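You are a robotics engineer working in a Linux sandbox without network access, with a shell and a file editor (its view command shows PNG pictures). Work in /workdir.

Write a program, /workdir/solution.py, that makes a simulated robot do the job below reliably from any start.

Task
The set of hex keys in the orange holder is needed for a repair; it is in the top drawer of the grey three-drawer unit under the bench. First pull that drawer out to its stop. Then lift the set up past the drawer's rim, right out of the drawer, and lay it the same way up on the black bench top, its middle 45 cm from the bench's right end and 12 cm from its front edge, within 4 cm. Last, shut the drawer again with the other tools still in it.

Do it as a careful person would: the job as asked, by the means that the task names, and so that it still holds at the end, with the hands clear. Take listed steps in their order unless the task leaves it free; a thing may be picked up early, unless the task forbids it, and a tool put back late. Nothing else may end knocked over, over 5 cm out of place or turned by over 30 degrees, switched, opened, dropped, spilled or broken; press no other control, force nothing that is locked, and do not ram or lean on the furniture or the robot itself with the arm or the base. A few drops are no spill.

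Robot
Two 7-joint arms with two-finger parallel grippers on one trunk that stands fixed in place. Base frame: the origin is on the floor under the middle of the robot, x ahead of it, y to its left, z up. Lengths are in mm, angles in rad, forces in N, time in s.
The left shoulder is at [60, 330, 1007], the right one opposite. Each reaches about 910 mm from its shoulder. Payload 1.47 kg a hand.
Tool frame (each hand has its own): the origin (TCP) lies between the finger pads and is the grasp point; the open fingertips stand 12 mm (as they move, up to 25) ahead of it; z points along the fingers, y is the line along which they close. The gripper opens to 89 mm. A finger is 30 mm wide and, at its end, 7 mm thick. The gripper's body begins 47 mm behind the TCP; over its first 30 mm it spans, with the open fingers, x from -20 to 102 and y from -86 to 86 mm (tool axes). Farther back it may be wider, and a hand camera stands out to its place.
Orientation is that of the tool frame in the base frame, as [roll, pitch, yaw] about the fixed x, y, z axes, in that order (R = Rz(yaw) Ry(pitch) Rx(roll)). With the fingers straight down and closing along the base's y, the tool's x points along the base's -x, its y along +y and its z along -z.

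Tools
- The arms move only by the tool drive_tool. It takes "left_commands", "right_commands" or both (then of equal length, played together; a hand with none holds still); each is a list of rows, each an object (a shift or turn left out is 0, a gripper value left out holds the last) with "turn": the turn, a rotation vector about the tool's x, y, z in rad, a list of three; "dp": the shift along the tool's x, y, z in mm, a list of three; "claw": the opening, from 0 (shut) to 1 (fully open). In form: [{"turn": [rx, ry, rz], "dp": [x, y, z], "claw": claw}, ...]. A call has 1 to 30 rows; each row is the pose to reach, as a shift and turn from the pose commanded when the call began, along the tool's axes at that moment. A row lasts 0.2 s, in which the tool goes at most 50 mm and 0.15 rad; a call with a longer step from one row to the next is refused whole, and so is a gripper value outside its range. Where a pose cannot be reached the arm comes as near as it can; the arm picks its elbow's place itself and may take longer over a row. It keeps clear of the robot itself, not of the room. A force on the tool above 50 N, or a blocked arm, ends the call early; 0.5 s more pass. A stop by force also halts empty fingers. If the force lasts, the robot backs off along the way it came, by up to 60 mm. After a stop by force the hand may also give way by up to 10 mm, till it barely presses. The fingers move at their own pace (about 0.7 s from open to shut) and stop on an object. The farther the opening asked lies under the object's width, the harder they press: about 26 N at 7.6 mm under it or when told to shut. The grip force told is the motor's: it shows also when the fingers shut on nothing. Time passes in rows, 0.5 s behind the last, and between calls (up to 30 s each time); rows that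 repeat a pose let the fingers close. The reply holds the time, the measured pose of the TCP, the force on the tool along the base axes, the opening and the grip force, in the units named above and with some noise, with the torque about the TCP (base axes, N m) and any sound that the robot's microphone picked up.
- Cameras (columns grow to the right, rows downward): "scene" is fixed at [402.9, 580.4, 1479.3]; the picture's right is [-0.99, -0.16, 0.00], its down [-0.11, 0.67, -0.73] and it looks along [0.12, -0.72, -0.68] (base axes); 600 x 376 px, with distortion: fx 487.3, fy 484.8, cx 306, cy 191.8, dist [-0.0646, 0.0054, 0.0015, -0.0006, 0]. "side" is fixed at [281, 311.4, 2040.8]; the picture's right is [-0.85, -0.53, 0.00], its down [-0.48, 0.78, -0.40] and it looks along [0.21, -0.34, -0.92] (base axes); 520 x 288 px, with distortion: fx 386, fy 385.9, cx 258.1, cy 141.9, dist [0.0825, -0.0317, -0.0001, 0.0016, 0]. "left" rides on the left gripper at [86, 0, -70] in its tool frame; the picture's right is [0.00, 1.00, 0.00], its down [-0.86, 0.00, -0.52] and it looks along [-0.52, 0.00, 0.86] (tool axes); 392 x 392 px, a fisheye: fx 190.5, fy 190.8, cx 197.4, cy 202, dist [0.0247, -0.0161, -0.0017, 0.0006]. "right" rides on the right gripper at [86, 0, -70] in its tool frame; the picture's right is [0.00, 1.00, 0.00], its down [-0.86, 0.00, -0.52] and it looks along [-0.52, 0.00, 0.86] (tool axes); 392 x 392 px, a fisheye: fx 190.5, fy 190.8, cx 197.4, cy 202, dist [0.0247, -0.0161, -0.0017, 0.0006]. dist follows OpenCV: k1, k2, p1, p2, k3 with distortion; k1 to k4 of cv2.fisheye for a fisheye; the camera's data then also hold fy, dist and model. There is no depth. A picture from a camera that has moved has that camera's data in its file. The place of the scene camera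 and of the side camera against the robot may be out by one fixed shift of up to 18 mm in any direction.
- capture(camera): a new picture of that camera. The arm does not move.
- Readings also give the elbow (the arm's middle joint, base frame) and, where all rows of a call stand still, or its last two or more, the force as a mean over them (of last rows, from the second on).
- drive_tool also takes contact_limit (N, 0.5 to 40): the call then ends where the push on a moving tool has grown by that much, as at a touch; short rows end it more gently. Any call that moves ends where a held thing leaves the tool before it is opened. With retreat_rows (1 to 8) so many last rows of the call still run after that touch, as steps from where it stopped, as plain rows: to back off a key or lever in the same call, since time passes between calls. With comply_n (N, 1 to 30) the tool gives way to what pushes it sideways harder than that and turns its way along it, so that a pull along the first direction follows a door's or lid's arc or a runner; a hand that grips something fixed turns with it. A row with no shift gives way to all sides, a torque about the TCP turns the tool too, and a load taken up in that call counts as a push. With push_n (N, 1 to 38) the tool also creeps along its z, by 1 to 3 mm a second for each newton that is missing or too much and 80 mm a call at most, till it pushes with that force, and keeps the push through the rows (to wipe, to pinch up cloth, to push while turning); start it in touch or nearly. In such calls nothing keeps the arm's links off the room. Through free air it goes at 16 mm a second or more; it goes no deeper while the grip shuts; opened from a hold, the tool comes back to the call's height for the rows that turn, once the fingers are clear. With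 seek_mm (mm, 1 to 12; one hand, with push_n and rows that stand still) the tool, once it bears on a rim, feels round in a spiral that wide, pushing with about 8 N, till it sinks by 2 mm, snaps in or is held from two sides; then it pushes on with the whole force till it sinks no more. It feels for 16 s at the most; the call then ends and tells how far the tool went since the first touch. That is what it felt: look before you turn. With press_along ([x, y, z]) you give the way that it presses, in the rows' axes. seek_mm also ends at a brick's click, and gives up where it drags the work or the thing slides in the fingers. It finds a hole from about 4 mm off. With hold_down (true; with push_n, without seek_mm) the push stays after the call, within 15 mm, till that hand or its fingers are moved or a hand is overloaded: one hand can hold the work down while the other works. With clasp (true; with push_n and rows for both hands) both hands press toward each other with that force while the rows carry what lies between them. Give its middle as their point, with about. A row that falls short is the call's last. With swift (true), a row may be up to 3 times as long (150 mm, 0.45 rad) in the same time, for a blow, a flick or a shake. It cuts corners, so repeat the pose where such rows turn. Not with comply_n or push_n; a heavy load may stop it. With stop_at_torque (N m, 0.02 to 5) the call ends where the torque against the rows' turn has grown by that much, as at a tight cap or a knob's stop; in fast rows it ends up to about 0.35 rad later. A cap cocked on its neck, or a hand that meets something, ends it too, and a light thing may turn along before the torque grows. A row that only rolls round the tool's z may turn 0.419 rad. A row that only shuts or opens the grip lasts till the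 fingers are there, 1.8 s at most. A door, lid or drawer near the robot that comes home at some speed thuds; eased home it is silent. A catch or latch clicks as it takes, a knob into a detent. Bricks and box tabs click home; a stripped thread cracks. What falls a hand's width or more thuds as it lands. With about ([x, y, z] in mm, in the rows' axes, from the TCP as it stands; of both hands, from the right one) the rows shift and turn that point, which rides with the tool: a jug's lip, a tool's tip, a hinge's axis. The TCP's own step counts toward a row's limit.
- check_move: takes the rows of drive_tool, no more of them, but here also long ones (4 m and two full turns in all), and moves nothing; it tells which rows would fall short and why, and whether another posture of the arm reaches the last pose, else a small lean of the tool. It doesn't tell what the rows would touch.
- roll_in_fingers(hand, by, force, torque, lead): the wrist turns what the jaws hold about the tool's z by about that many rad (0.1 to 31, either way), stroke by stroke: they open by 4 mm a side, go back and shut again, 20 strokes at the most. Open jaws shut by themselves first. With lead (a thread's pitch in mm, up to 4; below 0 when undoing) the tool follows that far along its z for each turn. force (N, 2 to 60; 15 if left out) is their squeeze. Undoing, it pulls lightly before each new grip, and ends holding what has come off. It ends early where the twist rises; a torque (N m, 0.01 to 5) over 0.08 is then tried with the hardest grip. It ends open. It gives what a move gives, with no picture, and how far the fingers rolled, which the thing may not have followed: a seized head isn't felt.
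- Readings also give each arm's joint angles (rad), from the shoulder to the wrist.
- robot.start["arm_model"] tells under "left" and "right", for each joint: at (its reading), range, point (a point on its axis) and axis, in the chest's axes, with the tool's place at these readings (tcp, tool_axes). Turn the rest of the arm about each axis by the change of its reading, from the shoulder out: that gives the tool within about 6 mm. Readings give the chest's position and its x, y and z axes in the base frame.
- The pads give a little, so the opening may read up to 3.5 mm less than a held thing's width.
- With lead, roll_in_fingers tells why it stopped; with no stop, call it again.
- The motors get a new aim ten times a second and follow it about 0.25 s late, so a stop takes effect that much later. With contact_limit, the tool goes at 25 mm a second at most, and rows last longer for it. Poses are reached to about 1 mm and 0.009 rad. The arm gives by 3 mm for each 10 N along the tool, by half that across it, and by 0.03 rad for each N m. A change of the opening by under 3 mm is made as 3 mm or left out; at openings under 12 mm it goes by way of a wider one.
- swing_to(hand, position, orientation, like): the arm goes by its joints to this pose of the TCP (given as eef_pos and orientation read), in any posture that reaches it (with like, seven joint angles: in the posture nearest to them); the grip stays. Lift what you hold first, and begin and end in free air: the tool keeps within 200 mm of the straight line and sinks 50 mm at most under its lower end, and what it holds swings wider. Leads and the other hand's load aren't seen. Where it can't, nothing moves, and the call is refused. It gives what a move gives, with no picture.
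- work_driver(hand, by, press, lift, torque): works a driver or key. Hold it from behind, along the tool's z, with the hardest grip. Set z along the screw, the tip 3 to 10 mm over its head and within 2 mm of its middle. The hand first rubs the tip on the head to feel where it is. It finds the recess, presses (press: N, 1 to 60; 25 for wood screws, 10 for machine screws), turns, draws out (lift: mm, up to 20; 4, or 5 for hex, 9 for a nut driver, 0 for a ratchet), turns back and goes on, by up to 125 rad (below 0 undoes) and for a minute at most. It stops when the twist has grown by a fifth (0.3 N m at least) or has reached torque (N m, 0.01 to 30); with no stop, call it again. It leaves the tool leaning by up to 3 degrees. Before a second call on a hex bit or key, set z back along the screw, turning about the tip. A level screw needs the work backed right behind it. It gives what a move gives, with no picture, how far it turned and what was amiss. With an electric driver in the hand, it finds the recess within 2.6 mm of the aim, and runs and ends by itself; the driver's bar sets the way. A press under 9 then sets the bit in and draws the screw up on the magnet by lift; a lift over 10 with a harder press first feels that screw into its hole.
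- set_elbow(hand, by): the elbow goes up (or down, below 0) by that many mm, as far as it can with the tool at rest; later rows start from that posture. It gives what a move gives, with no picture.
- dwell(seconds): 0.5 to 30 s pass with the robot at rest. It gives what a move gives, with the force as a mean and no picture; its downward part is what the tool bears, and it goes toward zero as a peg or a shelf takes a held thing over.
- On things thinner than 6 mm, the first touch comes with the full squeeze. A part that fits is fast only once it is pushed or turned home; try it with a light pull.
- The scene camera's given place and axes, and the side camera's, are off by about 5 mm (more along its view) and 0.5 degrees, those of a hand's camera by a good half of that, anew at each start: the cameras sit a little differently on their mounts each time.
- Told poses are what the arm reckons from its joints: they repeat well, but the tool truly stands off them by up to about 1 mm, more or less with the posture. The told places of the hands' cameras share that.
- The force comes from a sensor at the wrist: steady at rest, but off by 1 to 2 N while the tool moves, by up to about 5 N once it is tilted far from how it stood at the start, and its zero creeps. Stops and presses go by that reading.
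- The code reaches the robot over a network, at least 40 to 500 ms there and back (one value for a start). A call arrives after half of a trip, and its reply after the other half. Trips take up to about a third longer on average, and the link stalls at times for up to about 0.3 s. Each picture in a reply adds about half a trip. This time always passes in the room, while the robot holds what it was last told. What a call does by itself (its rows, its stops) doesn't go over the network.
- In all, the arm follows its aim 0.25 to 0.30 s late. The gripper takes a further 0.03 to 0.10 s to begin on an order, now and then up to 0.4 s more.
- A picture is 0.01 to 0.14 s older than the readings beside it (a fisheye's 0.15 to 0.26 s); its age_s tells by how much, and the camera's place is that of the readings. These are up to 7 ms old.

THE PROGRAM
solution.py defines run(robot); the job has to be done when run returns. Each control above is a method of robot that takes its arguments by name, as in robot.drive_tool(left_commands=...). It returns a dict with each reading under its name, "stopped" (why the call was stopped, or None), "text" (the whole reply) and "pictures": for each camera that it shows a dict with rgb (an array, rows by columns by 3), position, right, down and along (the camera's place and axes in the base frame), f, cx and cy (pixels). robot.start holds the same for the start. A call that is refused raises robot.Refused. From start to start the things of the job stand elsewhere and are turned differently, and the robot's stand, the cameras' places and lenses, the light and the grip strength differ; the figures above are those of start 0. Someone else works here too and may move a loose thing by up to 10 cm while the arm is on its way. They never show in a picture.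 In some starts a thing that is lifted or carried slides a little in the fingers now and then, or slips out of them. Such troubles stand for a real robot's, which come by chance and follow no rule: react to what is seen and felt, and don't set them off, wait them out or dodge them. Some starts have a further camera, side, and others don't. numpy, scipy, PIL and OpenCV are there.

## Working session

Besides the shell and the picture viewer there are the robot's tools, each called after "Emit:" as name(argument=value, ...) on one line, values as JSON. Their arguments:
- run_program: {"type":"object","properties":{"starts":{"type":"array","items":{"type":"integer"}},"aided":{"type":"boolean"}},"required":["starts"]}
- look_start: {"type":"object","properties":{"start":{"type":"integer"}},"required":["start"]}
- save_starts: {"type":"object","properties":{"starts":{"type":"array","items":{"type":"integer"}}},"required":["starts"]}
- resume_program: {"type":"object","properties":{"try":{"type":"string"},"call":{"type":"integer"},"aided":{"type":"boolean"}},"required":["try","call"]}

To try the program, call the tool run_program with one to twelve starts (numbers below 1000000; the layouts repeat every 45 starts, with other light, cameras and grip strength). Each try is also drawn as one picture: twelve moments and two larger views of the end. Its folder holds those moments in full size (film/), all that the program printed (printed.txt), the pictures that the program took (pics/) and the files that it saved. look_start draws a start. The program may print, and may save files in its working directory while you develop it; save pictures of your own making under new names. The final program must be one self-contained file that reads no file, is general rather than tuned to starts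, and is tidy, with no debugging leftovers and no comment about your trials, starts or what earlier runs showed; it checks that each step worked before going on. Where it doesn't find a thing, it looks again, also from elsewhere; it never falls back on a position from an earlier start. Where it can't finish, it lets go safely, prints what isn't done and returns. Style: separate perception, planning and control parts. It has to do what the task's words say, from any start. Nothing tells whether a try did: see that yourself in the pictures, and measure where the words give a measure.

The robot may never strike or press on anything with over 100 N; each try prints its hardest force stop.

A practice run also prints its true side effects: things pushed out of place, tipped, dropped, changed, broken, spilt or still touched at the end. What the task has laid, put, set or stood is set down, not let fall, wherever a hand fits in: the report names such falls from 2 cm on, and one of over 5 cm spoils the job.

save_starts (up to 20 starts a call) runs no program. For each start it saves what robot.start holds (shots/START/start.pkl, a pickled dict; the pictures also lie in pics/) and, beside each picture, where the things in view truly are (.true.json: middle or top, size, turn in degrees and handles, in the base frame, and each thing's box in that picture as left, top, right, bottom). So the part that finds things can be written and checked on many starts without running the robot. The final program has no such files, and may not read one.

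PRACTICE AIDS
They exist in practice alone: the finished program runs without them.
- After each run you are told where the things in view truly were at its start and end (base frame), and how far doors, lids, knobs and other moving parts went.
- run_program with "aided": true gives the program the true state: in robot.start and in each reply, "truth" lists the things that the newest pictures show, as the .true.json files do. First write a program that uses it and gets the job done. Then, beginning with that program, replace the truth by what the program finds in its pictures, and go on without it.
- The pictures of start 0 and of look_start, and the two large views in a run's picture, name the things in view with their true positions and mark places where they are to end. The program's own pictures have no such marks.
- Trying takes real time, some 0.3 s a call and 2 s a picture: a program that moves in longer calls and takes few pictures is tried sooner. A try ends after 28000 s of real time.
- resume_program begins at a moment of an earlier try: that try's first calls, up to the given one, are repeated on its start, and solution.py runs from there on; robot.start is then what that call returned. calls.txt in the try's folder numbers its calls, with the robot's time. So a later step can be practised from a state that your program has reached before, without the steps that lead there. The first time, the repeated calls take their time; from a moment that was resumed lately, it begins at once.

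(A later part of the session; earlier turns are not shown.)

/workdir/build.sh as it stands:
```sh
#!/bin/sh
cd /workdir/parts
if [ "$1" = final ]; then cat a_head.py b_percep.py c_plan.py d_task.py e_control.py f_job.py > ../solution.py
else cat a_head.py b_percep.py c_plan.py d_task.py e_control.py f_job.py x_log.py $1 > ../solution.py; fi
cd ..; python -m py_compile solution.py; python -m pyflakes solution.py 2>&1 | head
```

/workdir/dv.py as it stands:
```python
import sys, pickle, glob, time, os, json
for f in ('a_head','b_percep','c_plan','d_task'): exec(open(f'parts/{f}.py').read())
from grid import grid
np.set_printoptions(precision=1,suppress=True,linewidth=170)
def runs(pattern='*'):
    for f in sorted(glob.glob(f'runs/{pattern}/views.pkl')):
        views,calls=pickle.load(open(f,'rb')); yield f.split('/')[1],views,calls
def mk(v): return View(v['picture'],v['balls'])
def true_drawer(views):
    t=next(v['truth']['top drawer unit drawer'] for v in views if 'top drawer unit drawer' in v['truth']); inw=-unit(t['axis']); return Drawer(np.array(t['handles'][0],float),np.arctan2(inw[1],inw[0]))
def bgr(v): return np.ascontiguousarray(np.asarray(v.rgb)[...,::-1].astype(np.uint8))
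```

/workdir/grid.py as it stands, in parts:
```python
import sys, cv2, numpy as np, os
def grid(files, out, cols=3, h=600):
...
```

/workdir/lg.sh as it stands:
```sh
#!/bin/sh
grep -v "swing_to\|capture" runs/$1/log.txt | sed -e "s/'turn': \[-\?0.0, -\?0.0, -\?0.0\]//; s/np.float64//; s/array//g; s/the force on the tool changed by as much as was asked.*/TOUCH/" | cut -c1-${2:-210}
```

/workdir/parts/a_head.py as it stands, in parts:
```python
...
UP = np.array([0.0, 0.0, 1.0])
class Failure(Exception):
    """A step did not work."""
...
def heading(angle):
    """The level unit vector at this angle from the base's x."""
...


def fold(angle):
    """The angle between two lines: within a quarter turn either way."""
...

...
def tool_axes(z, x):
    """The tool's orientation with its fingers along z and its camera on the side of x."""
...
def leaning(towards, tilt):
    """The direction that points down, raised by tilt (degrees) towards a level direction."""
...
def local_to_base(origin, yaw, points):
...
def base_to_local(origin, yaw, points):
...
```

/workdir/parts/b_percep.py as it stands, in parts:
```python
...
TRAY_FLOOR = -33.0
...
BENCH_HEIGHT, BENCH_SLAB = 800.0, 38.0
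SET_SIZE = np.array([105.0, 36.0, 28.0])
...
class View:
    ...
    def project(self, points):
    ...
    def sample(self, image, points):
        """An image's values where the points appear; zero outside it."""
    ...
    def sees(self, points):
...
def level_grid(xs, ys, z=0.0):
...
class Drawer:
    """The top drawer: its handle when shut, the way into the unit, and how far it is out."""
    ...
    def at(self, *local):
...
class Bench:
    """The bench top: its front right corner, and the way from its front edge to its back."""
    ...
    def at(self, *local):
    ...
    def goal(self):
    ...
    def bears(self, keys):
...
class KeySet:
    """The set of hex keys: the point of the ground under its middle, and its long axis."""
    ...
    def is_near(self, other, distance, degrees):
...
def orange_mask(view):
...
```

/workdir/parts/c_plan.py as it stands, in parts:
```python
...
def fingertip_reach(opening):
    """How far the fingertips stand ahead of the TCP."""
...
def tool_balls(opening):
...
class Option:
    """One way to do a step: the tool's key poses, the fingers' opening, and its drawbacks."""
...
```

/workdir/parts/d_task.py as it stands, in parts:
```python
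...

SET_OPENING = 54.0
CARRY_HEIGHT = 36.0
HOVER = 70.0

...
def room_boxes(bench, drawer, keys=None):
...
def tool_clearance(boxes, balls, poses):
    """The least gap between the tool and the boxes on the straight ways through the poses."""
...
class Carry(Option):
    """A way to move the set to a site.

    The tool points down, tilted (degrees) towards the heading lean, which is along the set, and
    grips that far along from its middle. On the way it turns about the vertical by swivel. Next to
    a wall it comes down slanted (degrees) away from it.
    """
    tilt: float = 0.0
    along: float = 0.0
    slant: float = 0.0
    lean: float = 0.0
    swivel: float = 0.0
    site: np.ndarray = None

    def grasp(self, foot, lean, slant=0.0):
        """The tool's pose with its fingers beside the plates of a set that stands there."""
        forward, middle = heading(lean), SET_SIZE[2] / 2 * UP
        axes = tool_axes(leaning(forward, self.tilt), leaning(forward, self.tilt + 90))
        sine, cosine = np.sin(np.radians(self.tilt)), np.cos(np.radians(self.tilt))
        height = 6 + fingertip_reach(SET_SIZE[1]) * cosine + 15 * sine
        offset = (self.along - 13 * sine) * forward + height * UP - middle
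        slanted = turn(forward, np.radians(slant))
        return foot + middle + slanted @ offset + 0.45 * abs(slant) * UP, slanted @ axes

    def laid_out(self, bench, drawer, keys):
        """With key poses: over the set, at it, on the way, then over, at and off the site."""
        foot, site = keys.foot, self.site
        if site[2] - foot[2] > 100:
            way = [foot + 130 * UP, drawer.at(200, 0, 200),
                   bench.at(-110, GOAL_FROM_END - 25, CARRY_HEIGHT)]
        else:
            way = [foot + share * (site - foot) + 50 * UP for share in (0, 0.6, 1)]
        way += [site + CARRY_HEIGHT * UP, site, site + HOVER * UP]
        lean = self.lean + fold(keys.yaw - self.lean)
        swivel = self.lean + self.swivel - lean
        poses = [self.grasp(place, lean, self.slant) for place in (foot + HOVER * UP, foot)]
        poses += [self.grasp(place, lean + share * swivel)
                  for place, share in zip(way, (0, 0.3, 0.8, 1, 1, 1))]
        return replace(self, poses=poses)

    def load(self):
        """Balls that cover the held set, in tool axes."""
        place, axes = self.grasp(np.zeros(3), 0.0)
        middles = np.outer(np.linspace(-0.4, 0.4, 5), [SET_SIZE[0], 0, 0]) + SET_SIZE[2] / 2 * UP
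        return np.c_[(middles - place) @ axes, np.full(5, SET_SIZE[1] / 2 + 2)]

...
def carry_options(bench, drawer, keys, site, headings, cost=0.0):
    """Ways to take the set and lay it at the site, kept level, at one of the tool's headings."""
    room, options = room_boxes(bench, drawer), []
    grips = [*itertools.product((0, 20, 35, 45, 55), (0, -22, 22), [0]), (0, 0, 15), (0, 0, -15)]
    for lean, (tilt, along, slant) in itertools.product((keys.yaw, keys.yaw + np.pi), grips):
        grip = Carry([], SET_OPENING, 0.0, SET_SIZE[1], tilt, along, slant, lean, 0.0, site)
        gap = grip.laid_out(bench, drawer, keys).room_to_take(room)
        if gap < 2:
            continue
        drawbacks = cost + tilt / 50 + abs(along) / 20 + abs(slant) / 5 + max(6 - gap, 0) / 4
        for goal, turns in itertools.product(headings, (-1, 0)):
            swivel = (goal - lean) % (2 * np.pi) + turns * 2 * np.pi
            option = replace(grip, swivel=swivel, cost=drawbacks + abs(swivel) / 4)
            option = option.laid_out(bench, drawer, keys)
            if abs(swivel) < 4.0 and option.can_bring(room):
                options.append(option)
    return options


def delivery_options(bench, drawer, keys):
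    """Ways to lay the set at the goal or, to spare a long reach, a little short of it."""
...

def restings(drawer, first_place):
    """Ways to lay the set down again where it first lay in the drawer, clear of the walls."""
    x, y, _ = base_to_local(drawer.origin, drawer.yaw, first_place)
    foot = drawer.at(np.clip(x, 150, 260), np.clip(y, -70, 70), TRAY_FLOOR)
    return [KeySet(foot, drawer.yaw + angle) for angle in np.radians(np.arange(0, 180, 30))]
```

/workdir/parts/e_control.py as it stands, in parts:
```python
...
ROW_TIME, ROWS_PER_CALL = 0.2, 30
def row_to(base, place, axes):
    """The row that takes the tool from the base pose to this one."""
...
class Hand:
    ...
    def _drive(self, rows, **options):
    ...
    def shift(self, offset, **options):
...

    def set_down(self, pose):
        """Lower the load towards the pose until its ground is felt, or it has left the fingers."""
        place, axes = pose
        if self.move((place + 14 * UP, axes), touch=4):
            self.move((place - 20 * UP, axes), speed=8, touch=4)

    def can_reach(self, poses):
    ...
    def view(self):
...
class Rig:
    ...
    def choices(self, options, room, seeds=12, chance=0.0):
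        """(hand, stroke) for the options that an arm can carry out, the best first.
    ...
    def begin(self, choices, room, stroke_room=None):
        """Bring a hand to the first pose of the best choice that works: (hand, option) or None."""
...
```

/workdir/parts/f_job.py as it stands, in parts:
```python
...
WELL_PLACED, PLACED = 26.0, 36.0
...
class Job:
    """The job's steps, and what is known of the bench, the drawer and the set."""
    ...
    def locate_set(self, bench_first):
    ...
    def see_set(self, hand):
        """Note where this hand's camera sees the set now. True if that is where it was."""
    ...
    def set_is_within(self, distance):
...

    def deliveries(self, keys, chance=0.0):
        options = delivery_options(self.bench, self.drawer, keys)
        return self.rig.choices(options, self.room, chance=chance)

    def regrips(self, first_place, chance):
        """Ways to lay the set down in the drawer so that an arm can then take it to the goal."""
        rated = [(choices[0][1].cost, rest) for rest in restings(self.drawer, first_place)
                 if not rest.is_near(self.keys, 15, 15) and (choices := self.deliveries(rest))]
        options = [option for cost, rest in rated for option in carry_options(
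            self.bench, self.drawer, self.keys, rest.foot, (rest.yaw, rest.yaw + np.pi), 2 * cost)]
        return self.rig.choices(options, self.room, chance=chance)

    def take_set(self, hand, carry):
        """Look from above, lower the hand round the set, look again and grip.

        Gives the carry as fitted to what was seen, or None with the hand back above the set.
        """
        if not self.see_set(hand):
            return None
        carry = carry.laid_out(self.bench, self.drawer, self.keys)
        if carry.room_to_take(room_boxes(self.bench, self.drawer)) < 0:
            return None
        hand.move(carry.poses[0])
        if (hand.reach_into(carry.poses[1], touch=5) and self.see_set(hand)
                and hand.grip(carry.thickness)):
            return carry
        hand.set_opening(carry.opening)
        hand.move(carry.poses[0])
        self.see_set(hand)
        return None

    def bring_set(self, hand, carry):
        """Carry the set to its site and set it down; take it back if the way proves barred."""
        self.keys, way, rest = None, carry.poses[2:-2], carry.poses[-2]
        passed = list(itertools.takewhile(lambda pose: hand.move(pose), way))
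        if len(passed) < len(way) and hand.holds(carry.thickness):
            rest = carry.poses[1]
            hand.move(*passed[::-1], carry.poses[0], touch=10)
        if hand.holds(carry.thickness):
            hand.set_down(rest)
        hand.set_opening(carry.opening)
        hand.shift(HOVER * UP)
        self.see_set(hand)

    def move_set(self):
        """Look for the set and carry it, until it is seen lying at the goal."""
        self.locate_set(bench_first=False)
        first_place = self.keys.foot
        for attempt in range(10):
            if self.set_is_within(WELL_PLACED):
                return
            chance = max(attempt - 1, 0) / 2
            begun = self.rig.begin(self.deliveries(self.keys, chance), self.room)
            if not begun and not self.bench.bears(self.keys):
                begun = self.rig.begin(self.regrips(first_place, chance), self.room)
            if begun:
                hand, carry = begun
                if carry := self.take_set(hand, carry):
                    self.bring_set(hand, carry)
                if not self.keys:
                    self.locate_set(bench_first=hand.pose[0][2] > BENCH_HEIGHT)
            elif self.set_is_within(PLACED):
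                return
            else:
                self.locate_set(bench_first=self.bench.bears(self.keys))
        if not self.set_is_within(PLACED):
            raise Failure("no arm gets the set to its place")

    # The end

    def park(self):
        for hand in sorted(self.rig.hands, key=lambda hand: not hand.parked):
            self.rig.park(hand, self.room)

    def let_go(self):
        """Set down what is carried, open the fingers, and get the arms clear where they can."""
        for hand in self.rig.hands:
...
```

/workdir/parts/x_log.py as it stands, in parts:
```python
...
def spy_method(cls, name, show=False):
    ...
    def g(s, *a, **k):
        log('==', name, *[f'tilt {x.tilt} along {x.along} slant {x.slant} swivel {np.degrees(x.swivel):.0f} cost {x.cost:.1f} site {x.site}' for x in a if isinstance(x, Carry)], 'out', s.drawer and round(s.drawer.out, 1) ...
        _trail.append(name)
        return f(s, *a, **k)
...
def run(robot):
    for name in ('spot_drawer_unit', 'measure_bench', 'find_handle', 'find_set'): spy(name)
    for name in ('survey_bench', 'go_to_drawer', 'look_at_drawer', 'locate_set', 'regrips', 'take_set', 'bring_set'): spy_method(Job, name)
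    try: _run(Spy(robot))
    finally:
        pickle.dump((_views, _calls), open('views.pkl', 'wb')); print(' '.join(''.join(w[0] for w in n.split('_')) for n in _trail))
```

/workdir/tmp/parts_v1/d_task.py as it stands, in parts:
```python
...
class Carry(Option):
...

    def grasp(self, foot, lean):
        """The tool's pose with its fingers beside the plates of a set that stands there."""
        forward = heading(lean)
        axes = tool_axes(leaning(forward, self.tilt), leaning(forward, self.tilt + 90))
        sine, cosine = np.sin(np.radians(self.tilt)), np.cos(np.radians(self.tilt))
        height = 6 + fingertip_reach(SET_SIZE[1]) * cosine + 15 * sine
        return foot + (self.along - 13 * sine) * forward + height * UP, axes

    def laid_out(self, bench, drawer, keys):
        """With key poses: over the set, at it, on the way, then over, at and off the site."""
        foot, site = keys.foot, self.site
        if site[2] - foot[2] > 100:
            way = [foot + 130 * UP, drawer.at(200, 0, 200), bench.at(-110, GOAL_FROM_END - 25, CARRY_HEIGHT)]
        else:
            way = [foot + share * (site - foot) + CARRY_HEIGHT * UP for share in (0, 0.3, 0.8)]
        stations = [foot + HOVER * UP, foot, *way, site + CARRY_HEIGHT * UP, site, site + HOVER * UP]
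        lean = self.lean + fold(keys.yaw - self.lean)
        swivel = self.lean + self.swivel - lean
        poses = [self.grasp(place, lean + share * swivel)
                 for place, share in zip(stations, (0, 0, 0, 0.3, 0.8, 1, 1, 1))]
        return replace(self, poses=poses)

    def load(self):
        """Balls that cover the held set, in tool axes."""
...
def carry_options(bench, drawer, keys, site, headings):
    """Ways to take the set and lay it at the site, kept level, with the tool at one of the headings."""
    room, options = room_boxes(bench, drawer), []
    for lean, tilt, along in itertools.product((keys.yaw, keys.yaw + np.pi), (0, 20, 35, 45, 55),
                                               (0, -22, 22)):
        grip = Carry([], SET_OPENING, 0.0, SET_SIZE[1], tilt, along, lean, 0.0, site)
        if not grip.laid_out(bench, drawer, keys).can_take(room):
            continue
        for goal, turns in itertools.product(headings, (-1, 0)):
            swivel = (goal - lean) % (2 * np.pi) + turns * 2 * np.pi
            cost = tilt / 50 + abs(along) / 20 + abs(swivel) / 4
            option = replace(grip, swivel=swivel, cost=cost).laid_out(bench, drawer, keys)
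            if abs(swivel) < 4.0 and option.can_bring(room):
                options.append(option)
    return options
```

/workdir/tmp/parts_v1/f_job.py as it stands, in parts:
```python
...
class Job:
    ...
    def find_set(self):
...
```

```bash
cd /workdir; ./lg.sh 010_start14 200 | sed -n '1,200p' | grep -v "claw" | head -40; ls runs/010_start14/pics | head -30; for r in runs/009_* runs/010_*; do echo -n "$r "; grep -m1 ">> find_set" $r/log.txt | sed 's/.*{/{/'; done
```

```text
  >> spot_drawer_unit [0, 1] Drawer(handle=([685., -25., 570.]), yaw=(-0.05235987755982989), out=0.0)
== survey_bench out None
  >> measure_bench [2, 3] Bench(corner=([ 670.4, -398.7,  797.7]), yaw=(-0.0014746047378243997))
  >> find_handle [4, 5] [690.8 -20.9 569. ]
== go_to_drawer out 0.0
22 check_move right every row is in reach
23 31.7 drive_tool right 2 {'dp': [0.0, 0.17, 44.75], } 6 p [686.8, -20.6, 573.3] F [-0.9, -0.6, -0.4] T [0.08, -0.13, 0.08] o 33.6 0.0  
25 39.6 drive_tool right 30 {'dp': [-0.05, -102.73, -104.22], } 16 p [541.4, -20.8, 574.0] F [3.3, -0.1, -0.1] T [0.18, -0.12, 0.14] o 11.6 24.7  
26 42.5 drive_tool right 11 {'dp': [-0.02, -37.67, -38.21], } 16 p [488.1, -20.7, 573.9] F [3.0, 0.1, 0.1] T [0.17, -0.13, 0.13] o 11.6 24.9  
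28 44.7 drive_tool right 2 {'dp': [-0.07, 0.32, -45.0], }  p [454.8, -20.9, 605.7] F [-0.6, -0.7, -0.6] T [0.08, -0.11, 0.05] o 34.5 0.1  
== go_to_drawer out 199.2
33 check_move right every row is in reach
34 53.5 drive_tool right 2 {'dp': [-0.26, 0.02, 45.09], } 6 p [539.5, -21.2, 641.0] F [-0.3, -0.2, -0.2] T [0.02, -0.05, 0.0] o 40.3 0.1  
36 61.5 drive_tool right 30 {'dp': [-0.05, -147.2, -0.23], } 16 p [395.3, -21.4, 640.9] F [4.0, 0.5, 0.0] T [-0.25, -0.06, -0.1] o 18.0 25.1  
37 65.2 drive_tool right 15 {'dp': [-0.02, -73.6, -0.12], } 16 p [321.2, -21.3, 640.9] F [3.8, -0.4, -0.2] T [0.35, -0.06, 0.13] o 18.0 24.8  
38 71.0 drive_tool right 30 {'dp': [-0.02, -59.65, -0.09], } 16 p [283.7, -21.2, 641.3] F [0.0, 0.1, 0.0] T [-0.04, -0.17, 0.06] o 18.0 25.2 stopped in row 25 (right hand): TOUCH
40 73.3 drive_tool right 2 {'dp': [0.09, 0.03, -45.0], }  p [283.4, -20.9, 686.4] F [0.1, -0.2, -0.1] T [0.04, 0.02, 0.0] o 40.0 0.0  
== locate_set out 454.9
  >> find_set [6] KeySet(foot=([336.9,  25.9, 536. ]), yaw=(1.7161225932860074)) {'centre': [340.0, 25.0, 551.0], 'yaw': -83.0, 'tilt': 0}
== regrips out 454.9
== locate_set out 454.9
  >> find_set [7] KeySet(foot=([336.9,  25.9, 536. ]), yaw=(1.7139008002046925)) {'centre': [340.0, 25.0, 551.0], 'yaw': -83.0, 'tilt': 0}
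== regrips out 454.9
== locate_set out 454.9
  >> find_set [8] KeySet(foot=([336.9,  25.9, 536. ]), yaw=(1.7150242035445702)) {'centre': [340.0, 25.0, 551.0], 'yaw': -83.0, 'tilt': 0}
== regrips out 454.9
== locate_set out 454.9
  >> find_set [9] KeySet(foot=([336.9,  25.9, 536. ]), yaw=(1.7148740573643635)) {'centre': [340.0, 25.0, 551.0], 'yaw': -83.0, 'tilt': 0}
== regrips out 454.9
== locate_set out 454.9
  >> find_set [10] KeySet(foot=([336.8,  25.8, 536. ]), yaw=(1.71448017106554)) {'centre': [340.0, 25.0, 551.0], 'yaw': -83.0, 'tilt': 0}
== regrips out 454.9
== locate_set out 454.9
  >> find_set [11] KeySet(foot=([336.9,  25.9, 536. ]), yaw=(1.7152559690739293)) {'centre': [340.0, 25.0, 551.0], 'yaw': -83.0, 'tilt': 0}
== regrips out 454.9
== locate_set out 454.9
  >> find_set [12] KeySet(foot=([337. ,  25.9, 536. ]), yaw=(1.715057722553286)) {'centre': [340.0, 25.0, 551.0], 'yaw': -83.0, 'tilt': 0}
== regrips out 454.9
== locate_set out 454.9
  >> find_set [13] KeySet(foot=([336.8,  25.8, 536. ]), yaw=(1.713852127724484)) {'centre': [340.0, 25.0, 551.0], 'yaw': -83.0, 'tilt': 0}
000_left.json
000_left.png
000_right.json
000_right.png
000_scene.json
000_scene.png
000_side.json
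000_side.png
006_right.json
006_right.png
009_right.json
009_right.png
017_right.json
017_right.png
020_right.json
020_right.png
057_right.json
057_right.png
061_right.json
061_right.png
065_right.json
065_right.png
069_right.json
069_right.png
073_right.json
073_right.png
077_right.json
077_right.png
081_right.json
081_right.png
runs/009_start15 {'centre': [377.0, 98.0, 551.0], 'yaw': -154.0, 'tilt': 0}
runs/009_start23 {'centre': [484.0, 36.0, 551.0], 'yaw': 87.0, 'tilt': 0}
runs/009_start30 {'centre': [395.0, -1.0, 551.0], 'yaw': 90.0, 'tilt': 0}
runs/009_start7 {'centre': [439.0, -31.0, 551.0], 'yaw': 126.0, 'tilt': 0}
runs/010_start10 {'centre': [393.0, -103.0, 551.0], 'yaw': 6.0, 'tilt': 0}
runs/010_start11 {'centre': [438.0, -40.0, 551.0], 'yaw': -145.0, 'tilt': 0}
runs/010_start12 {'centre': [299.0, 254.0, 551.0], 'yaw': 89.0, 'tilt': 0}
runs/010_start13 {'centre': [387.0, -86.0, 551.0], 'yaw': -62.0, 'tilt': 0}
runs/010_start14 {'centre': [340.0, 25.0, 551.0], 'yaw': -83.0, 'tilt': 0}
runs/010_start16 {'centre': [494.0, 37.0, 551.0], 'yaw': 59.0, 'tilt': 0}
runs/010_start17 {'centre': [452.0, 3.0, 551.0], 'yaw': -59.0, 'tilt': 0}
runs/010_start18 {'centre': [436.0, -49.0, 551.0], 'yaw': 140.0, 'tilt': 0}
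runs/010_start19 {'centre': [482.0, -7.0, 551.0], 'yaw': 174.0, 'tilt': 0}
runs/010_start6 {'centre': [476.0, -52.0, 551.0], 'yaw': 4.0, 'tilt': 0}
```

```bash
cd /workdir; ls runs/010_start14/pics | tail -14; python - <<'E'
from PIL import Image
import glob
fs=sorted(glob.glob('runs/010_start14/pics/*_right.png'))
im=Image.open(fs[5]).convert('RGB'); print(fs[5]); im.resize((900,900),Image.LANCZOS).save('tmp/v14.png')
E
```

```text
073_right.json
073_right.png
077_right.json
077_right.png
081_right.json
081_right.png
085_right.json
085_right.png
089_right.json
089_right.png
093_right.json
093_right.png
097_right.json
097_right.png
runs/010_start14/pics/057_right.png
```

View /workdir/tmp/v14.png

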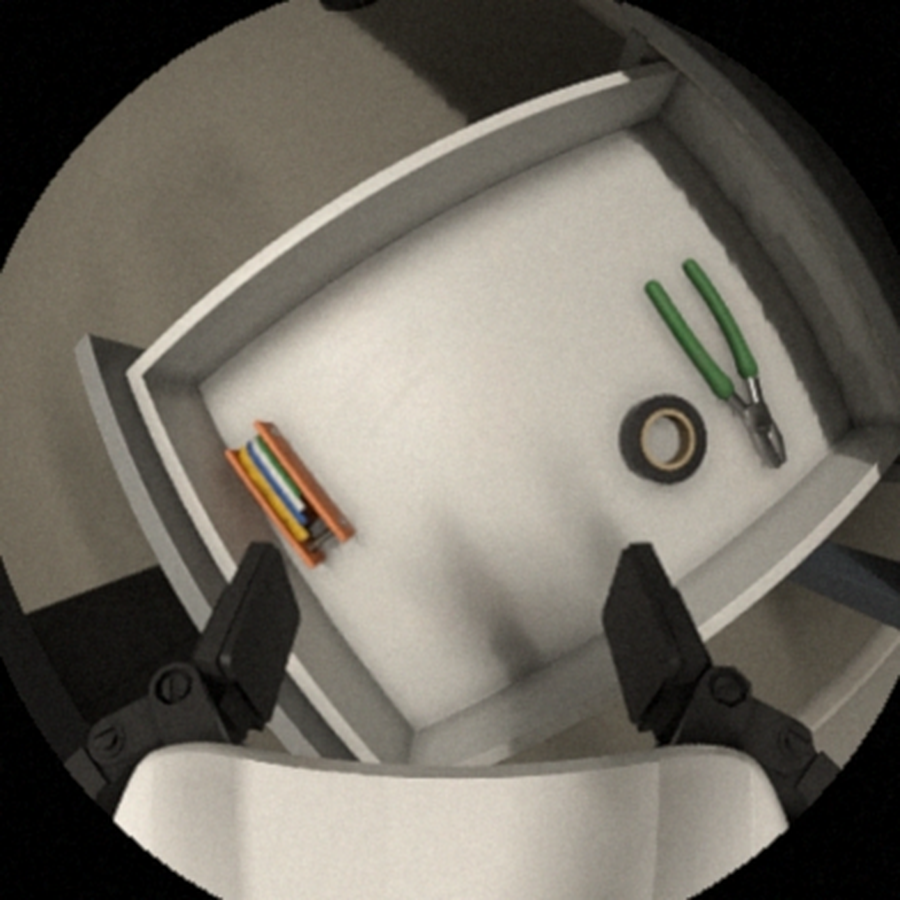

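```bash
cd /workdir; cat > t17.py <<'E'
from dv import *
ims=[]
for name,views,calls in runs('0[01][09]_*'):
    idx=[c[1][0] for c in calls if c[0]=='find_set']
    if len(idx)<3 or name.endswith('14'): continue
    for i in idx[1:3]:
        v=views[i]; V=mk(v); t=v['truth']['hex key set']; c=V.project(np.array(t['centre'],float))
        im=np.asarray(v['picture']['rgb']); M=np.float32([[1.6,0,160-1.6*c[0]],[0,1.6,160-1.6*c[1]]])
        ims.append(cv2.warpAffine(im,M,(320,320),flags=cv2.INTER_CUBIC))
ims=ims[:12]
cv2.imwrite('tmp/sets.png',np.vstack([np.hstack(ims[k:k+4]) for k in (0,4,8)])[...,::-1])
E
OMP_NUM_THREADS=1 python t17.py; grep -n "" runs/010_start14/calls.txt | sed -n '48,60p' | cut -c1-150
```

```text
48:48 112.5 s dwell
49:49 112.6 s capture
50:50 143.6 s swing_to
51:51 144.8 s dwell
52:52 145.0 s capture
53:53 176.0 s swing_to
54:54 177.2 s dwell
55:55 177.4 s capture
56:56 208.4 s swing_to
57:57 209.6 s dwell
58:58 209.8 s capture
59:59 240.8 s swing_to
60:60 242.0 s dwell
```

View /workdir/tmp/sets.png

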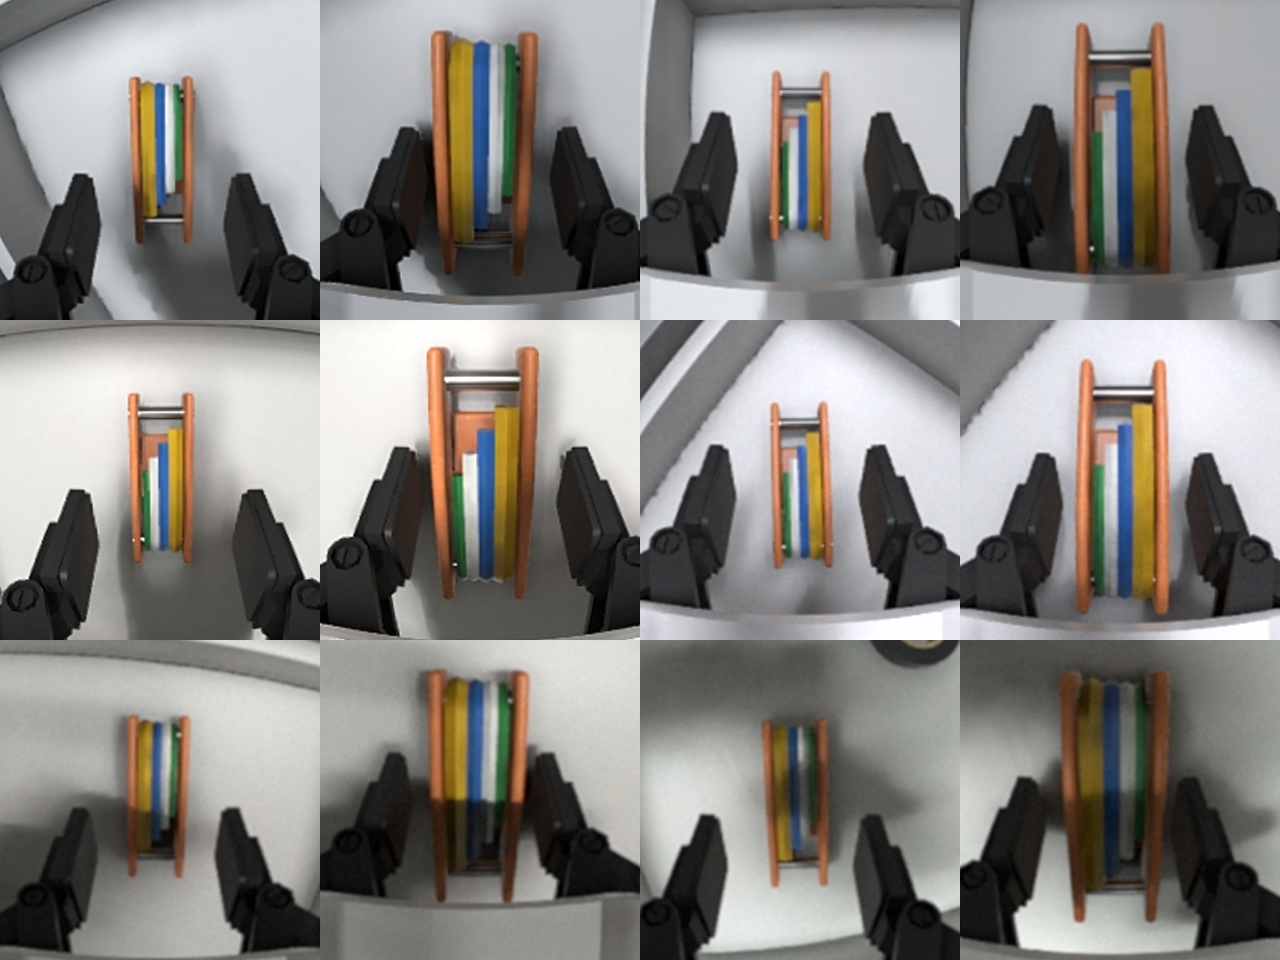

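```bash
cd /workdir; sed -n '40,47p' runs/010_start14/calls.txt | cut -c1-100; python - <<'E'
def sub(path, old, new):
    s=open(path).read(); assert s.count(old)==1,(path,old,s.count(old)); open(path,'w').write(s.replace(old,new))
sub('parts/d_task.py','''def restings(drawer''','''def nudge_options(bench, drawer, keys):
    """Ways to draw the set off the drawer's walls under the fingertips: over, on, moved, off it."""
    x, y, _ = base_to_local(drawer.origin, drawer.yaw, keys.foot)
    site = drawer.at(max(x, 150), np.clip(y, -80, 80), TRAY_FLOOR)
    top = (SET_SIZE[2] + fingertip_reach(NUDGE_OPENING)) * UP
    room, options = room_boxes(bench, drawer), []
    for angle in np.radians([90, -90, 65, -65, 115, -115]):
        axes = tool_axes(-UP, heading(keys.yaw + angle))
        places = (keys.foot + HOVER * UP, keys.foot, site, site + HOVER * UP)
        poses = [(place + top, axes) for place in places]
        if tool_clearance(room, tool_balls(NUDGE_OPENING), poses) > 0:
            options.append(Option(poses, NUDGE_OPENING, 3 * abs(np.cos(angle))))
    return options if np.linalg.norm(site - keys.foot) > 10 else []


def restings(drawer''')
sub('parts/d_task.py','''SET_OPENING = 54.0
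''','''SET_OPENING = 54.0
NUDGE_OPENING = 40.0
''')
E
cat > parts/x_drag.py <<'E'

def _run(robot):
    job = Job(robot)
    job.bench = Bench(np.array([670.4, -398.7, 797.7]), -0.0015); job.drawer = Drawer(np.array([690.8, -20.9, 569.]), -0.0015, 454.9)
    job.rig.hands[0].parked = True
    job.locate_set(False)
    hand, nudge = job.rig.begin(job.rig.choices(nudge_options(job.bench, job.drawer, job.keys), job.room), job.room)
    job.see_set(hand)
    print(nudge.poses[1][0], nudge.poses[2][0])
    hand.set_down(nudge.poses[1])
    hand.view()
    p, R = hand.pose; d = nudge.poses[2][0] - nudge.poses[1][0]
    rows = [row_to((p, R), p, R)] * 8 + [row_to((p, R), p + d * k / 14, R) for k in range(1, 15)]
    hand._drive(rows, push_n=6)
    job.see_set(hand)
    hand.shift(HOVER * UP)
    job.see_set(hand)
E
./build.sh x_drag.py
```

```text
40 73.3 s drive_tool
41 74.5 s swing_to
42 76.1 s swing_to
43 77.7 s swing_to
44 79.1 s drive_tool
45 80.2 s dwell
46 80.4 s capture
47 111.3 s swing_to
python3.13: No module named pyflakes
```

Emit:
resume_program(try="010_start14", call=40, aided=true)

```text
start 14: the program ran to its end; ended at 105 s after 23 calls; force stops 0; side effects: hex key set was dragged, not carried; picture: runs/011_start14/film.png
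truly, at the start (base frame, mm): top drawer unit drawer middle [931.0, -20.0, 554.0], slid to 0.0 (shut 0.0, open 455.0); right bench end top [820.0, -150.0, 800.0], turned -90.0 degrees; repair ticket middle [770.0, -230.0, 800.0], turned -85.0 degrees
truly, at the end (base frame, mm): top drawer unit drawer middle [476.0, -20.0, 554.0], slid to 454.9 (shut 0.0, open 455.0); hex key set middle [389.0, 26.0, 551.0], turned -83.0 degrees; right bench end top [820.0, -150.0, 800.0], turned -90.0 degrees; insulating tape middle [582.0, -85.0, 547.0], turned -80.0 degrees; pliers middle [654.0, -71.0, 545.0], turned -90.0 degrees
truly, parts that move: top drawer unit drawer slides from 0 (shut) to 455 (open) mm: 0 at the start, 0 to 455 on the way, 454.9 at the end; kitchen scale tare button slides from 0 (shut) to 2 (open) mm: -0 at the start, -0 to -0 on the way, -0 at the end; middle drawer unit drawer slides from 0 (shut) to 455 (open) mm: 0 at the start, 0 to 0 on the way, 0 at the end; charge button slides from 0 (shut) to 2 (open) mm: -0 at the start, -0 to -0 on the way, -0 at the end
[337.   25.6 587.9] [386.   25.5 587.9]
ls
```

```bash
cd /workdir; ./lg.sh 011_start14 330; python - <<'E'
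from PIL import Image
import glob
fs=sorted(glob.glob('runs/011_start14/pics/*_right.png'))[-4:]
W=Image.new('RGB',(392*4,392))
for i,f in enumerate(fs): W.paste(Image.open(f).convert('RGB'),(392*i,0))
W.save('tmp/v14.png')
E
```

```text
== locate_set out 454.9
5 80.0 drive_tool right 1 {'claw': 1.0}  p [438.8, -52.1, 735.7] F [-0.2, -0.2, -0.3] T [0.04, -0.03, -0.02] o 88.7 0.0  
  >> find_set [0] KeySet(foot=([337. ,  25.6, 536. ]), yaw=(1.712971761692342)) {'centre': [340.0, 25.0, 551.0], 'yaw': -83.0, 'tilt': 0}
8 83.1 drive_tool right 1 {'claw': 0.45}  p [438.8, -52.1, 735.7] F [-0.2, -0.4, -0.3] T [0.07, -0.03, -0.01] o 40.0 0.0  
11 check_move right every row is in reach
  >> find_set [1] KeySet(foot=([338.7,  25.3, 536. ]), yaw=(1.7085954034912176)) {'centre': [340.0, 25.0, 551.0], 'yaw': -83.0, 'tilt': 0}
14 90.9 drive_tool right 3 {'dp': [-0.2, 0.51, 56.11], } 4 p [336.7, 25.3, 601.9] F [-0.1, -0.4, 0.1] T [0.06, -0.01, 0.0] o 40.0 0.1  
15 93.8 drive_tool right 22 {'dp': [0.24, -0.18, 34.01], } 4 p [336.6, 25.1, 588.8] F [-0.1, -0.5, 0.4] T [0.01, 0.0, 0.0] o 40.3 0.2 stopped in row 11 (right hand): TOUCH
18 100.5 drive_tool right 22 {'dp': [48.5, 6.96, 0.09], }  p [386.3, 25.9, 588.7] F [-0.8, -0.3, 6.4] T [-0.02, 0.01, -0.01] o 40.3 0.3  
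  >> find_set [3] KeySet(foot=([388.6,  25.7, 536. ]), yaw=(1.695722454544668)) {'centre': [389.0, 26.0, 551.0], 'yaw': -83.0, 'tilt': 0}
21 103.3 drive_tool right 3 {'dp': [0.0, -0.03, -70.0], }  p [386.1, 25.0, 656.4] F [0.4, -0.4, 0.1] T [0.06, 0.05, 0.0] o 40.0 0.0  
  >> find_set [4] KeySet(foot=([388.6,  25.6, 536. ]), yaw=(1.7014238336463543)) {'centre': [389.0, 26.0, 551.0], 'yaw': -83.0, 'tilt': 0}
```

View /workdir/tmp/v14.png

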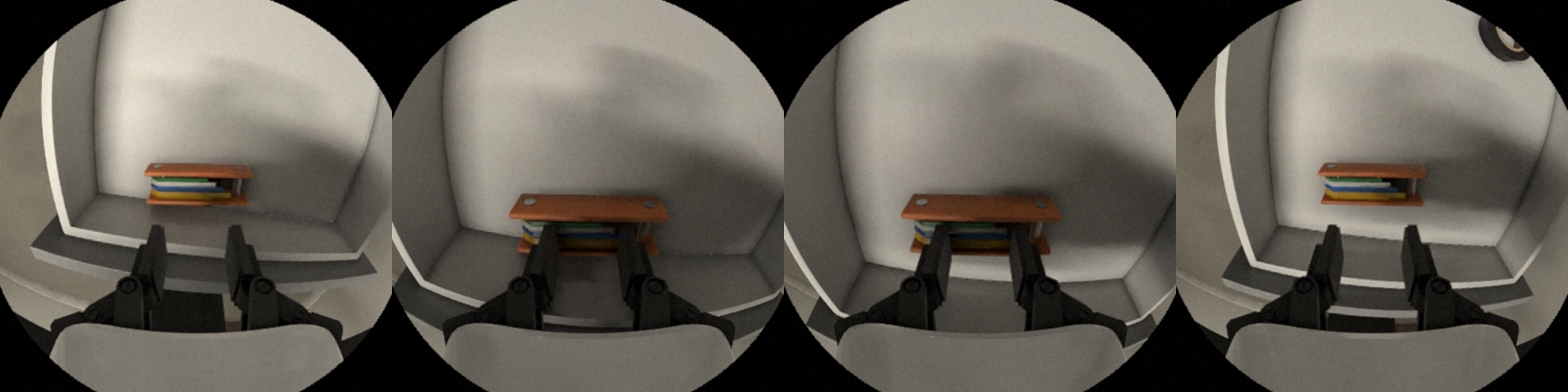

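```bash
cd /workdir; cat > ed.py <<'E'
def sub(path, old, new):
    path='/workdir/parts/'+path
    s=open(path).read(); assert s.count(old)==1,(path,old,s.count(old)); open(path,'w').write(s.replace(old,new))
def between(path, first, last, new):
    path='/workdir/parts/'+path
    s=open(path).read(); i=s.index(first); j=s.index(last,i) if last else len(s); open(path,'w').write(s[:i]+new+s[j:])
E
python - <<'E'
from ed import *
d='d_task.py'
sub(d,'''    grips that far along from its middle. On the way it turns about the vertical by swivel. Next to
    a wall it comes down slanted (degrees) away from it.
''','''    grips that far along from its middle. On the way it turns about the vertical by swivel.
''')
sub(d,"    slant: float = 0.0\n","")
between(d,"    def grasp(self, foot","    def laid_out",'''    def grasp(self, foot, lean):
        """The tool's pose with its fingers beside the plates of a set that stands there."""
        forward = heading(lean)
        axes = tool_axes(leaning(forward, self.tilt), leaning(forward, self.tilt + 90))
        sine, cosine = np.sin(np.radians(self.tilt)), np.cos(np.radians(self.tilt))
        height = 6 + fingertip_reach(SET_SIZE[1]) * cosine + 15 * sine
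        return foot + (self.along - 13 * sine) * forward + height * UP, axes

''')
between(d,"        way += [site + CARRY","    def load(self)",'''        stations = [foot + HOVER * UP, foot, *way, site + CARRY_HEIGHT * UP, site, site + HOVER * UP]
        lean = self.lean + fold(keys.yaw - self.lean)
        swivel = self.lean + self.swivel - lean
        poses = [self.grasp(place, lean + share * swivel)
                 for place, share in zip(stations, (0, 0, 0, 0.3, 0.8, 1, 1, 1))]
        return replace(self, poses=poses)

''')
sub(d,'''    grips = [*itertools.product((0, 20, 35, 45, 55), (0, -22, 22), [0]), (0, 0, 15), (0, 0, -15)]
    for lean, (tilt, along, slant) in itertools.product((keys.yaw, keys.yaw + np.pi), grips):
        grip = Carry([], SET_OPENING, 0.0, SET_SIZE[1], tilt, along, slant, lean, 0.0, site)
''','''    for lean, tilt, along in itertools.product((keys.yaw, keys.yaw + np.pi), (0, 20, 35, 45, 55),
                                               (0, -22, 22)):
        grip = Carry([], SET_OPENING, 0.0, SET_SIZE[1], tilt, along, lean, 0.0, site)
''')
sub(d,"abs(along) / 20 + abs(slant) / 5 + max","abs(along) / 20 + max")
between(d,"def nudge_options",None,'''def clear_of_walls(drawer, place):
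    """The point of the drawer's floor nearest to this one where the hand has room all round."""
    x, y, _ = base_to_local(drawer.origin, drawer.yaw, place)
    return drawer.at(np.clip(x, 160, 300), np.clip(y, -70, 70), TRAY_FLOOR)


def nudge_options(bench, drawer, keys):
    """Ways to draw the set off the drawer's walls under the fingertips: over, on, moved, off it."""
    room, site, options = room_boxes(bench, drawer), clear_of_walls(drawer, keys.foot), []
    if np.linalg.norm(site - keys.foot) < 12:
        return []
    top = (SET_SIZE[2] + fingertip_reach(NUDGE_OPENING)) * UP
    places = (keys.foot + HOVER * UP, keys.foot, site, site + HOVER * UP)
    for angle in np.radians([90, -90, 65, -65, 115, -115]):
        poses = [(place + top, tool_axes(-UP, heading(keys.yaw + angle))) for place in places]
        if tool_clearance(room, tool_balls(NUDGE_OPENING), poses) > -3:
            options.append(Option(poses, NUDGE_OPENING, 3 * abs(np.cos(angle))))
    return options


def restings(drawer, place):
    """Ways for the set to lie in the drawer about this place."""
    foot = clear_of_walls(drawer, place)
    return [KeySet(foot, drawer.yaw + angle) for angle in np.radians(np.arange(0, 180, 30))]
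''')
e='e_control.py'
sub(e,'''    def set_down(self, pose):
        """Lower the load towards the pose until its ground is felt, or it has left the fingers."""
        place, axes = pose
        if self.move((place + 14 * UP, axes), touch=4):
            self.move((place - 20 * UP, axes), speed=8, touch=4)
''','''    def lower_onto(self, pose):
        """Feel down towards the pose, and a little past it. True if it came to bear."""
        place, axes = pose
        return not (self.move((place + 14 * UP, axes), touch=4)
                    and self.move((place - 20 * UP, axes), speed=8, touch=4))

    def wipe(self, offset, push):
        """Keep a push (N) along the fingers while the tool shifts; 150 mm at the most."""
        pose = self.pose
        shares = np.clip(np.linspace(-0.3, 1, ROWS_PER_CALL), 0, 1)
        self._drive([row_to(pose, pose[0] + share * offset, pose[1]) for share in shares],
                    push_n=push)
''')
f='f_job.py'
sub(f,"hand.set_down(rest)","hand.lower_onto(rest)")
between(f,"    def deliveries(self","    def take_set",'''    def deliveries(self, keys, chance=0.0):
        options = delivery_options(self.bench, self.drawer, keys)
        return self.rig.choices(options, self.room, chance=chance)

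    def regrips(self, place, chance):
        """Ways to lay the set down at a place in the drawer so that an arm can then deliver it."""
        options = []
        for rest in restings(self.drawer, place):
            ways = carry_options(self.bench, self.drawer, self.keys, rest.foot,
                                 (rest.yaw, rest.yaw + np.pi))
            if ways and not rest.is_near(self.keys, 15, 15) and (onward := self.deliveries(rest)):
                options += [replace(way, cost=way.cost + 2 * onward[0][1].cost) for way in ways]
        return self.rig.choices(options, self.room, chance=chance)

    def moves_for_set(self, first_place, chance):
        """Lists of choices, by preference: to the goal, off the drawer's wall, to a better lie."""
        yield self.deliveries(self.keys, chance)
        if not self.bench.bears(self.keys):
            nudges = nudge_options(self.bench, self.drawer, self.keys)
            yield self.regrips(first_place, chance)
            yield self.rig.choices(nudges, self.room, chance=chance)

    def nudge_set(self, hand, nudge):
        """Rest the fingertips on the set and draw it along."""
        planned_for = self.keys
        if not self.see_set(hand):
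            return
        (_, axes), (on, _), (moved, _), _ = nudge.poses
        on = on + self.keys.foot - planned_for.foot
        if hand.lower_onto((on, axes)) and abs(hand.pose[0][2] - on[2]) < 12:
            hand.wipe((moved - on) * [1, 1, 0], push=6)
        hand.shift(HOVER * UP)
        self.see_set(hand)

''')
sub(f,"to the goal, off the drawer's wall, to a better lie","to the goal, to a better lie, off the drawer's wall")
sub(f,'''            nudges = nudge_options(self.bench, self.drawer, self.keys)
            yield self.regrips(first_place, chance)
''','''            yield self.regrips(first_place, chance)
            nudges = nudge_options(self.bench, self.drawer, self.keys)
''')
between(f,"    def move_set(self):","    # The end",'''    def advance_set(self, first_place, chance):
        """Make the best move there is for the set. The hand that did, or None if there is none."""
        for choices in self.moves_for_set(first_place, chance):
            if begun := self.rig.begin(choices, self.room):
                hand, move = begun
                if not isinstance(move, Carry):
                    self.nudge_set(hand, move)
                elif carry := self.take_set(hand, move):
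                    self.bring_set(hand, carry)
                return hand
        return None

    def move_set(self):
        """Look for the set and move it, until it is seen lying at the goal."""
        self.locate_set(bench_first=False)
        first_place, idle = self.keys.foot, 0
        for attempt in range(12):
            if self.set_is_within(PLACED if idle else WELL_PLACED) or idle > 2:
                break
            hand = self.advance_set(first_place, chance=max(attempt - 1, 0) / 2)
            idle = 0 if hand else idle + 1
            if hand and not self.keys:
                self.locate_set(bench_first=hand.pose[0][2] > BENCH_HEIGHT)
        if not self.set_is_within(PLACED):
            raise Failure("no arm gets the set to its place")

''')
sub('x_log.py',"slant {x.slant} ","")
sub('x_log.py',"'regrips', ","'regrips', 'nudge_set', ")
E
sed -i 's/; python -m pyflakes.*//' build.sh; ./build.sh; awk 'length>100{print FILENAME": "FNR}' parts/[a-f]_*.py
cat > t18.py <<'E'
from dv import *
res=[]
for name,views,calls in runs('0[01][0-9]_*'):
    out=[]
    for c in calls:
        if c[0]!='find_set' or not c[2] or not isinstance(c[2][0],dict): continue
        v=views[c[1][0]]; V=mk(v); b=Bench(**{k:c[2][0][k] for k in ('corner','yaw')}); d=Drawer(**c[2][1]); k=find_set(V,b,d)
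        if k is None: out.append(None); continue
        pts=local_to_base(k.foot,k.yaw,level_grid(np.arange(-25,26,3.),np.arange(-8,9,1.),26))
        seen=V.sees(pts); o=V.sample(orange_mask(V),pts)
        out.append(round(float(o[seen].mean()),2))
    if out: print(name,out)
E
OMP_NUM_THREADS=1 python t18.py
```

```text
parts/d_task.py: 173
009_start15 [0.0, 0.0, 0.0, 0.0, 0.06]
009_start23 [0.02, 0.0, 0.02, 0.03, 0.01]
009_start30 [0.0, 0.05, 0.05, 0.02, 0.01]
009_start7 [0.0, 0.0, 0.0, 0.02, 0.01]
010_start10 [0.01, 0.0, 0.0, 0.01, 0.05]
010_start11 [0.0, 0.0, 0.0, 0.0, 0.04]
010_start12 [0.03, 0.03, 0.05, 0.02, 0.01]
010_start13 [0.04, 0.02, 0.01, 0.02, 0.05]
010_start14 [0.01, 0.01, 0.01, 0.01, 0.01, 0.01, 0.01, 0.01, 0.01, 0.01, 0.01]
010_start16 [0.0, 0.01, 0.02, 0.03, 0.0]
010_start17 [0.02, 0.02, 0.0, 0.0, 0.05]
010_start18 [0.0, 0.0, 0.03, 0.02, 0.01]
010_start19 [0.0, 0.0, 0.0, 0.01, 0.05]
010_start6 [0.01, 0.02, 0.0, None, None, 0.03, 0.02, 0.01, 0.03, 0.04]
011_start14 [0.0, 0.01, 0.01, 0.01]
```

Emit:
run_program(starts=[14], aided=true)

```text
start 14: the program ran to its end; ended at 257 s after 155 calls; force stops 0; side effects: none; picture: runs/012_start14/film.png
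truly, at the start (base frame, mm): top drawer unit drawer middle [931.0, -20.0, 554.0], slid to 0.0 (shut 0.0, open 455.0); right bench end top [820.0, -150.0, 800.0], turned -90.0 degrees; repair ticket middle [770.0, -230.0, 800.0], turned -85.0 degrees
truly, at the end (base frame, mm): top drawer unit drawer middle [931.0, -20.0, 554.0], slid to 0.0 (shut 0.0, open 455.0); hex key set middle [793.0, 52.0, 814.0], turned -130.0 degrees; right bench end top [820.0, -150.0, 800.0], turned -90.0 degrees
truly, parts that move: top drawer unit drawer slides from 0 (shut) to 455 (open) mm: 0 at the start, 0 to 455 on the way, 0 at the end; kitchen scale tare button slides from 0 (shut) to 2 (open) mm: -0 at the start, -0 to -0 on the way, -0 at the end; middle drawer unit drawer slides from 0 (shut) to 455 (open) mm: 0 at the start, 0 to 0 on the way, 0 at the end; charge button slides from 0 (shut) to 2 (open) mm: -0 at the start, -0 to -0 on the way, -0 at the end; cooling fan rotor turns from 0 (shut) to 360 (open) degrees: -0 at the start, -0 to -0 on the way, -0 at the end; right charger contact slides from 0 (shut) to 3 (open) mm: -0 at the start, -0 to -0 on the way, -0 at the end; left charger contact slides from 0 (shut) to 3 (open) mm: -0 at the start, -0 to -0 on the way, -0 at the end
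Done: the set lies on the bench and the drawer is shut.
sb gtd gtd ls r ns ls r ns ls r ns ls r ns ts bs gtd gtd lad ls
```

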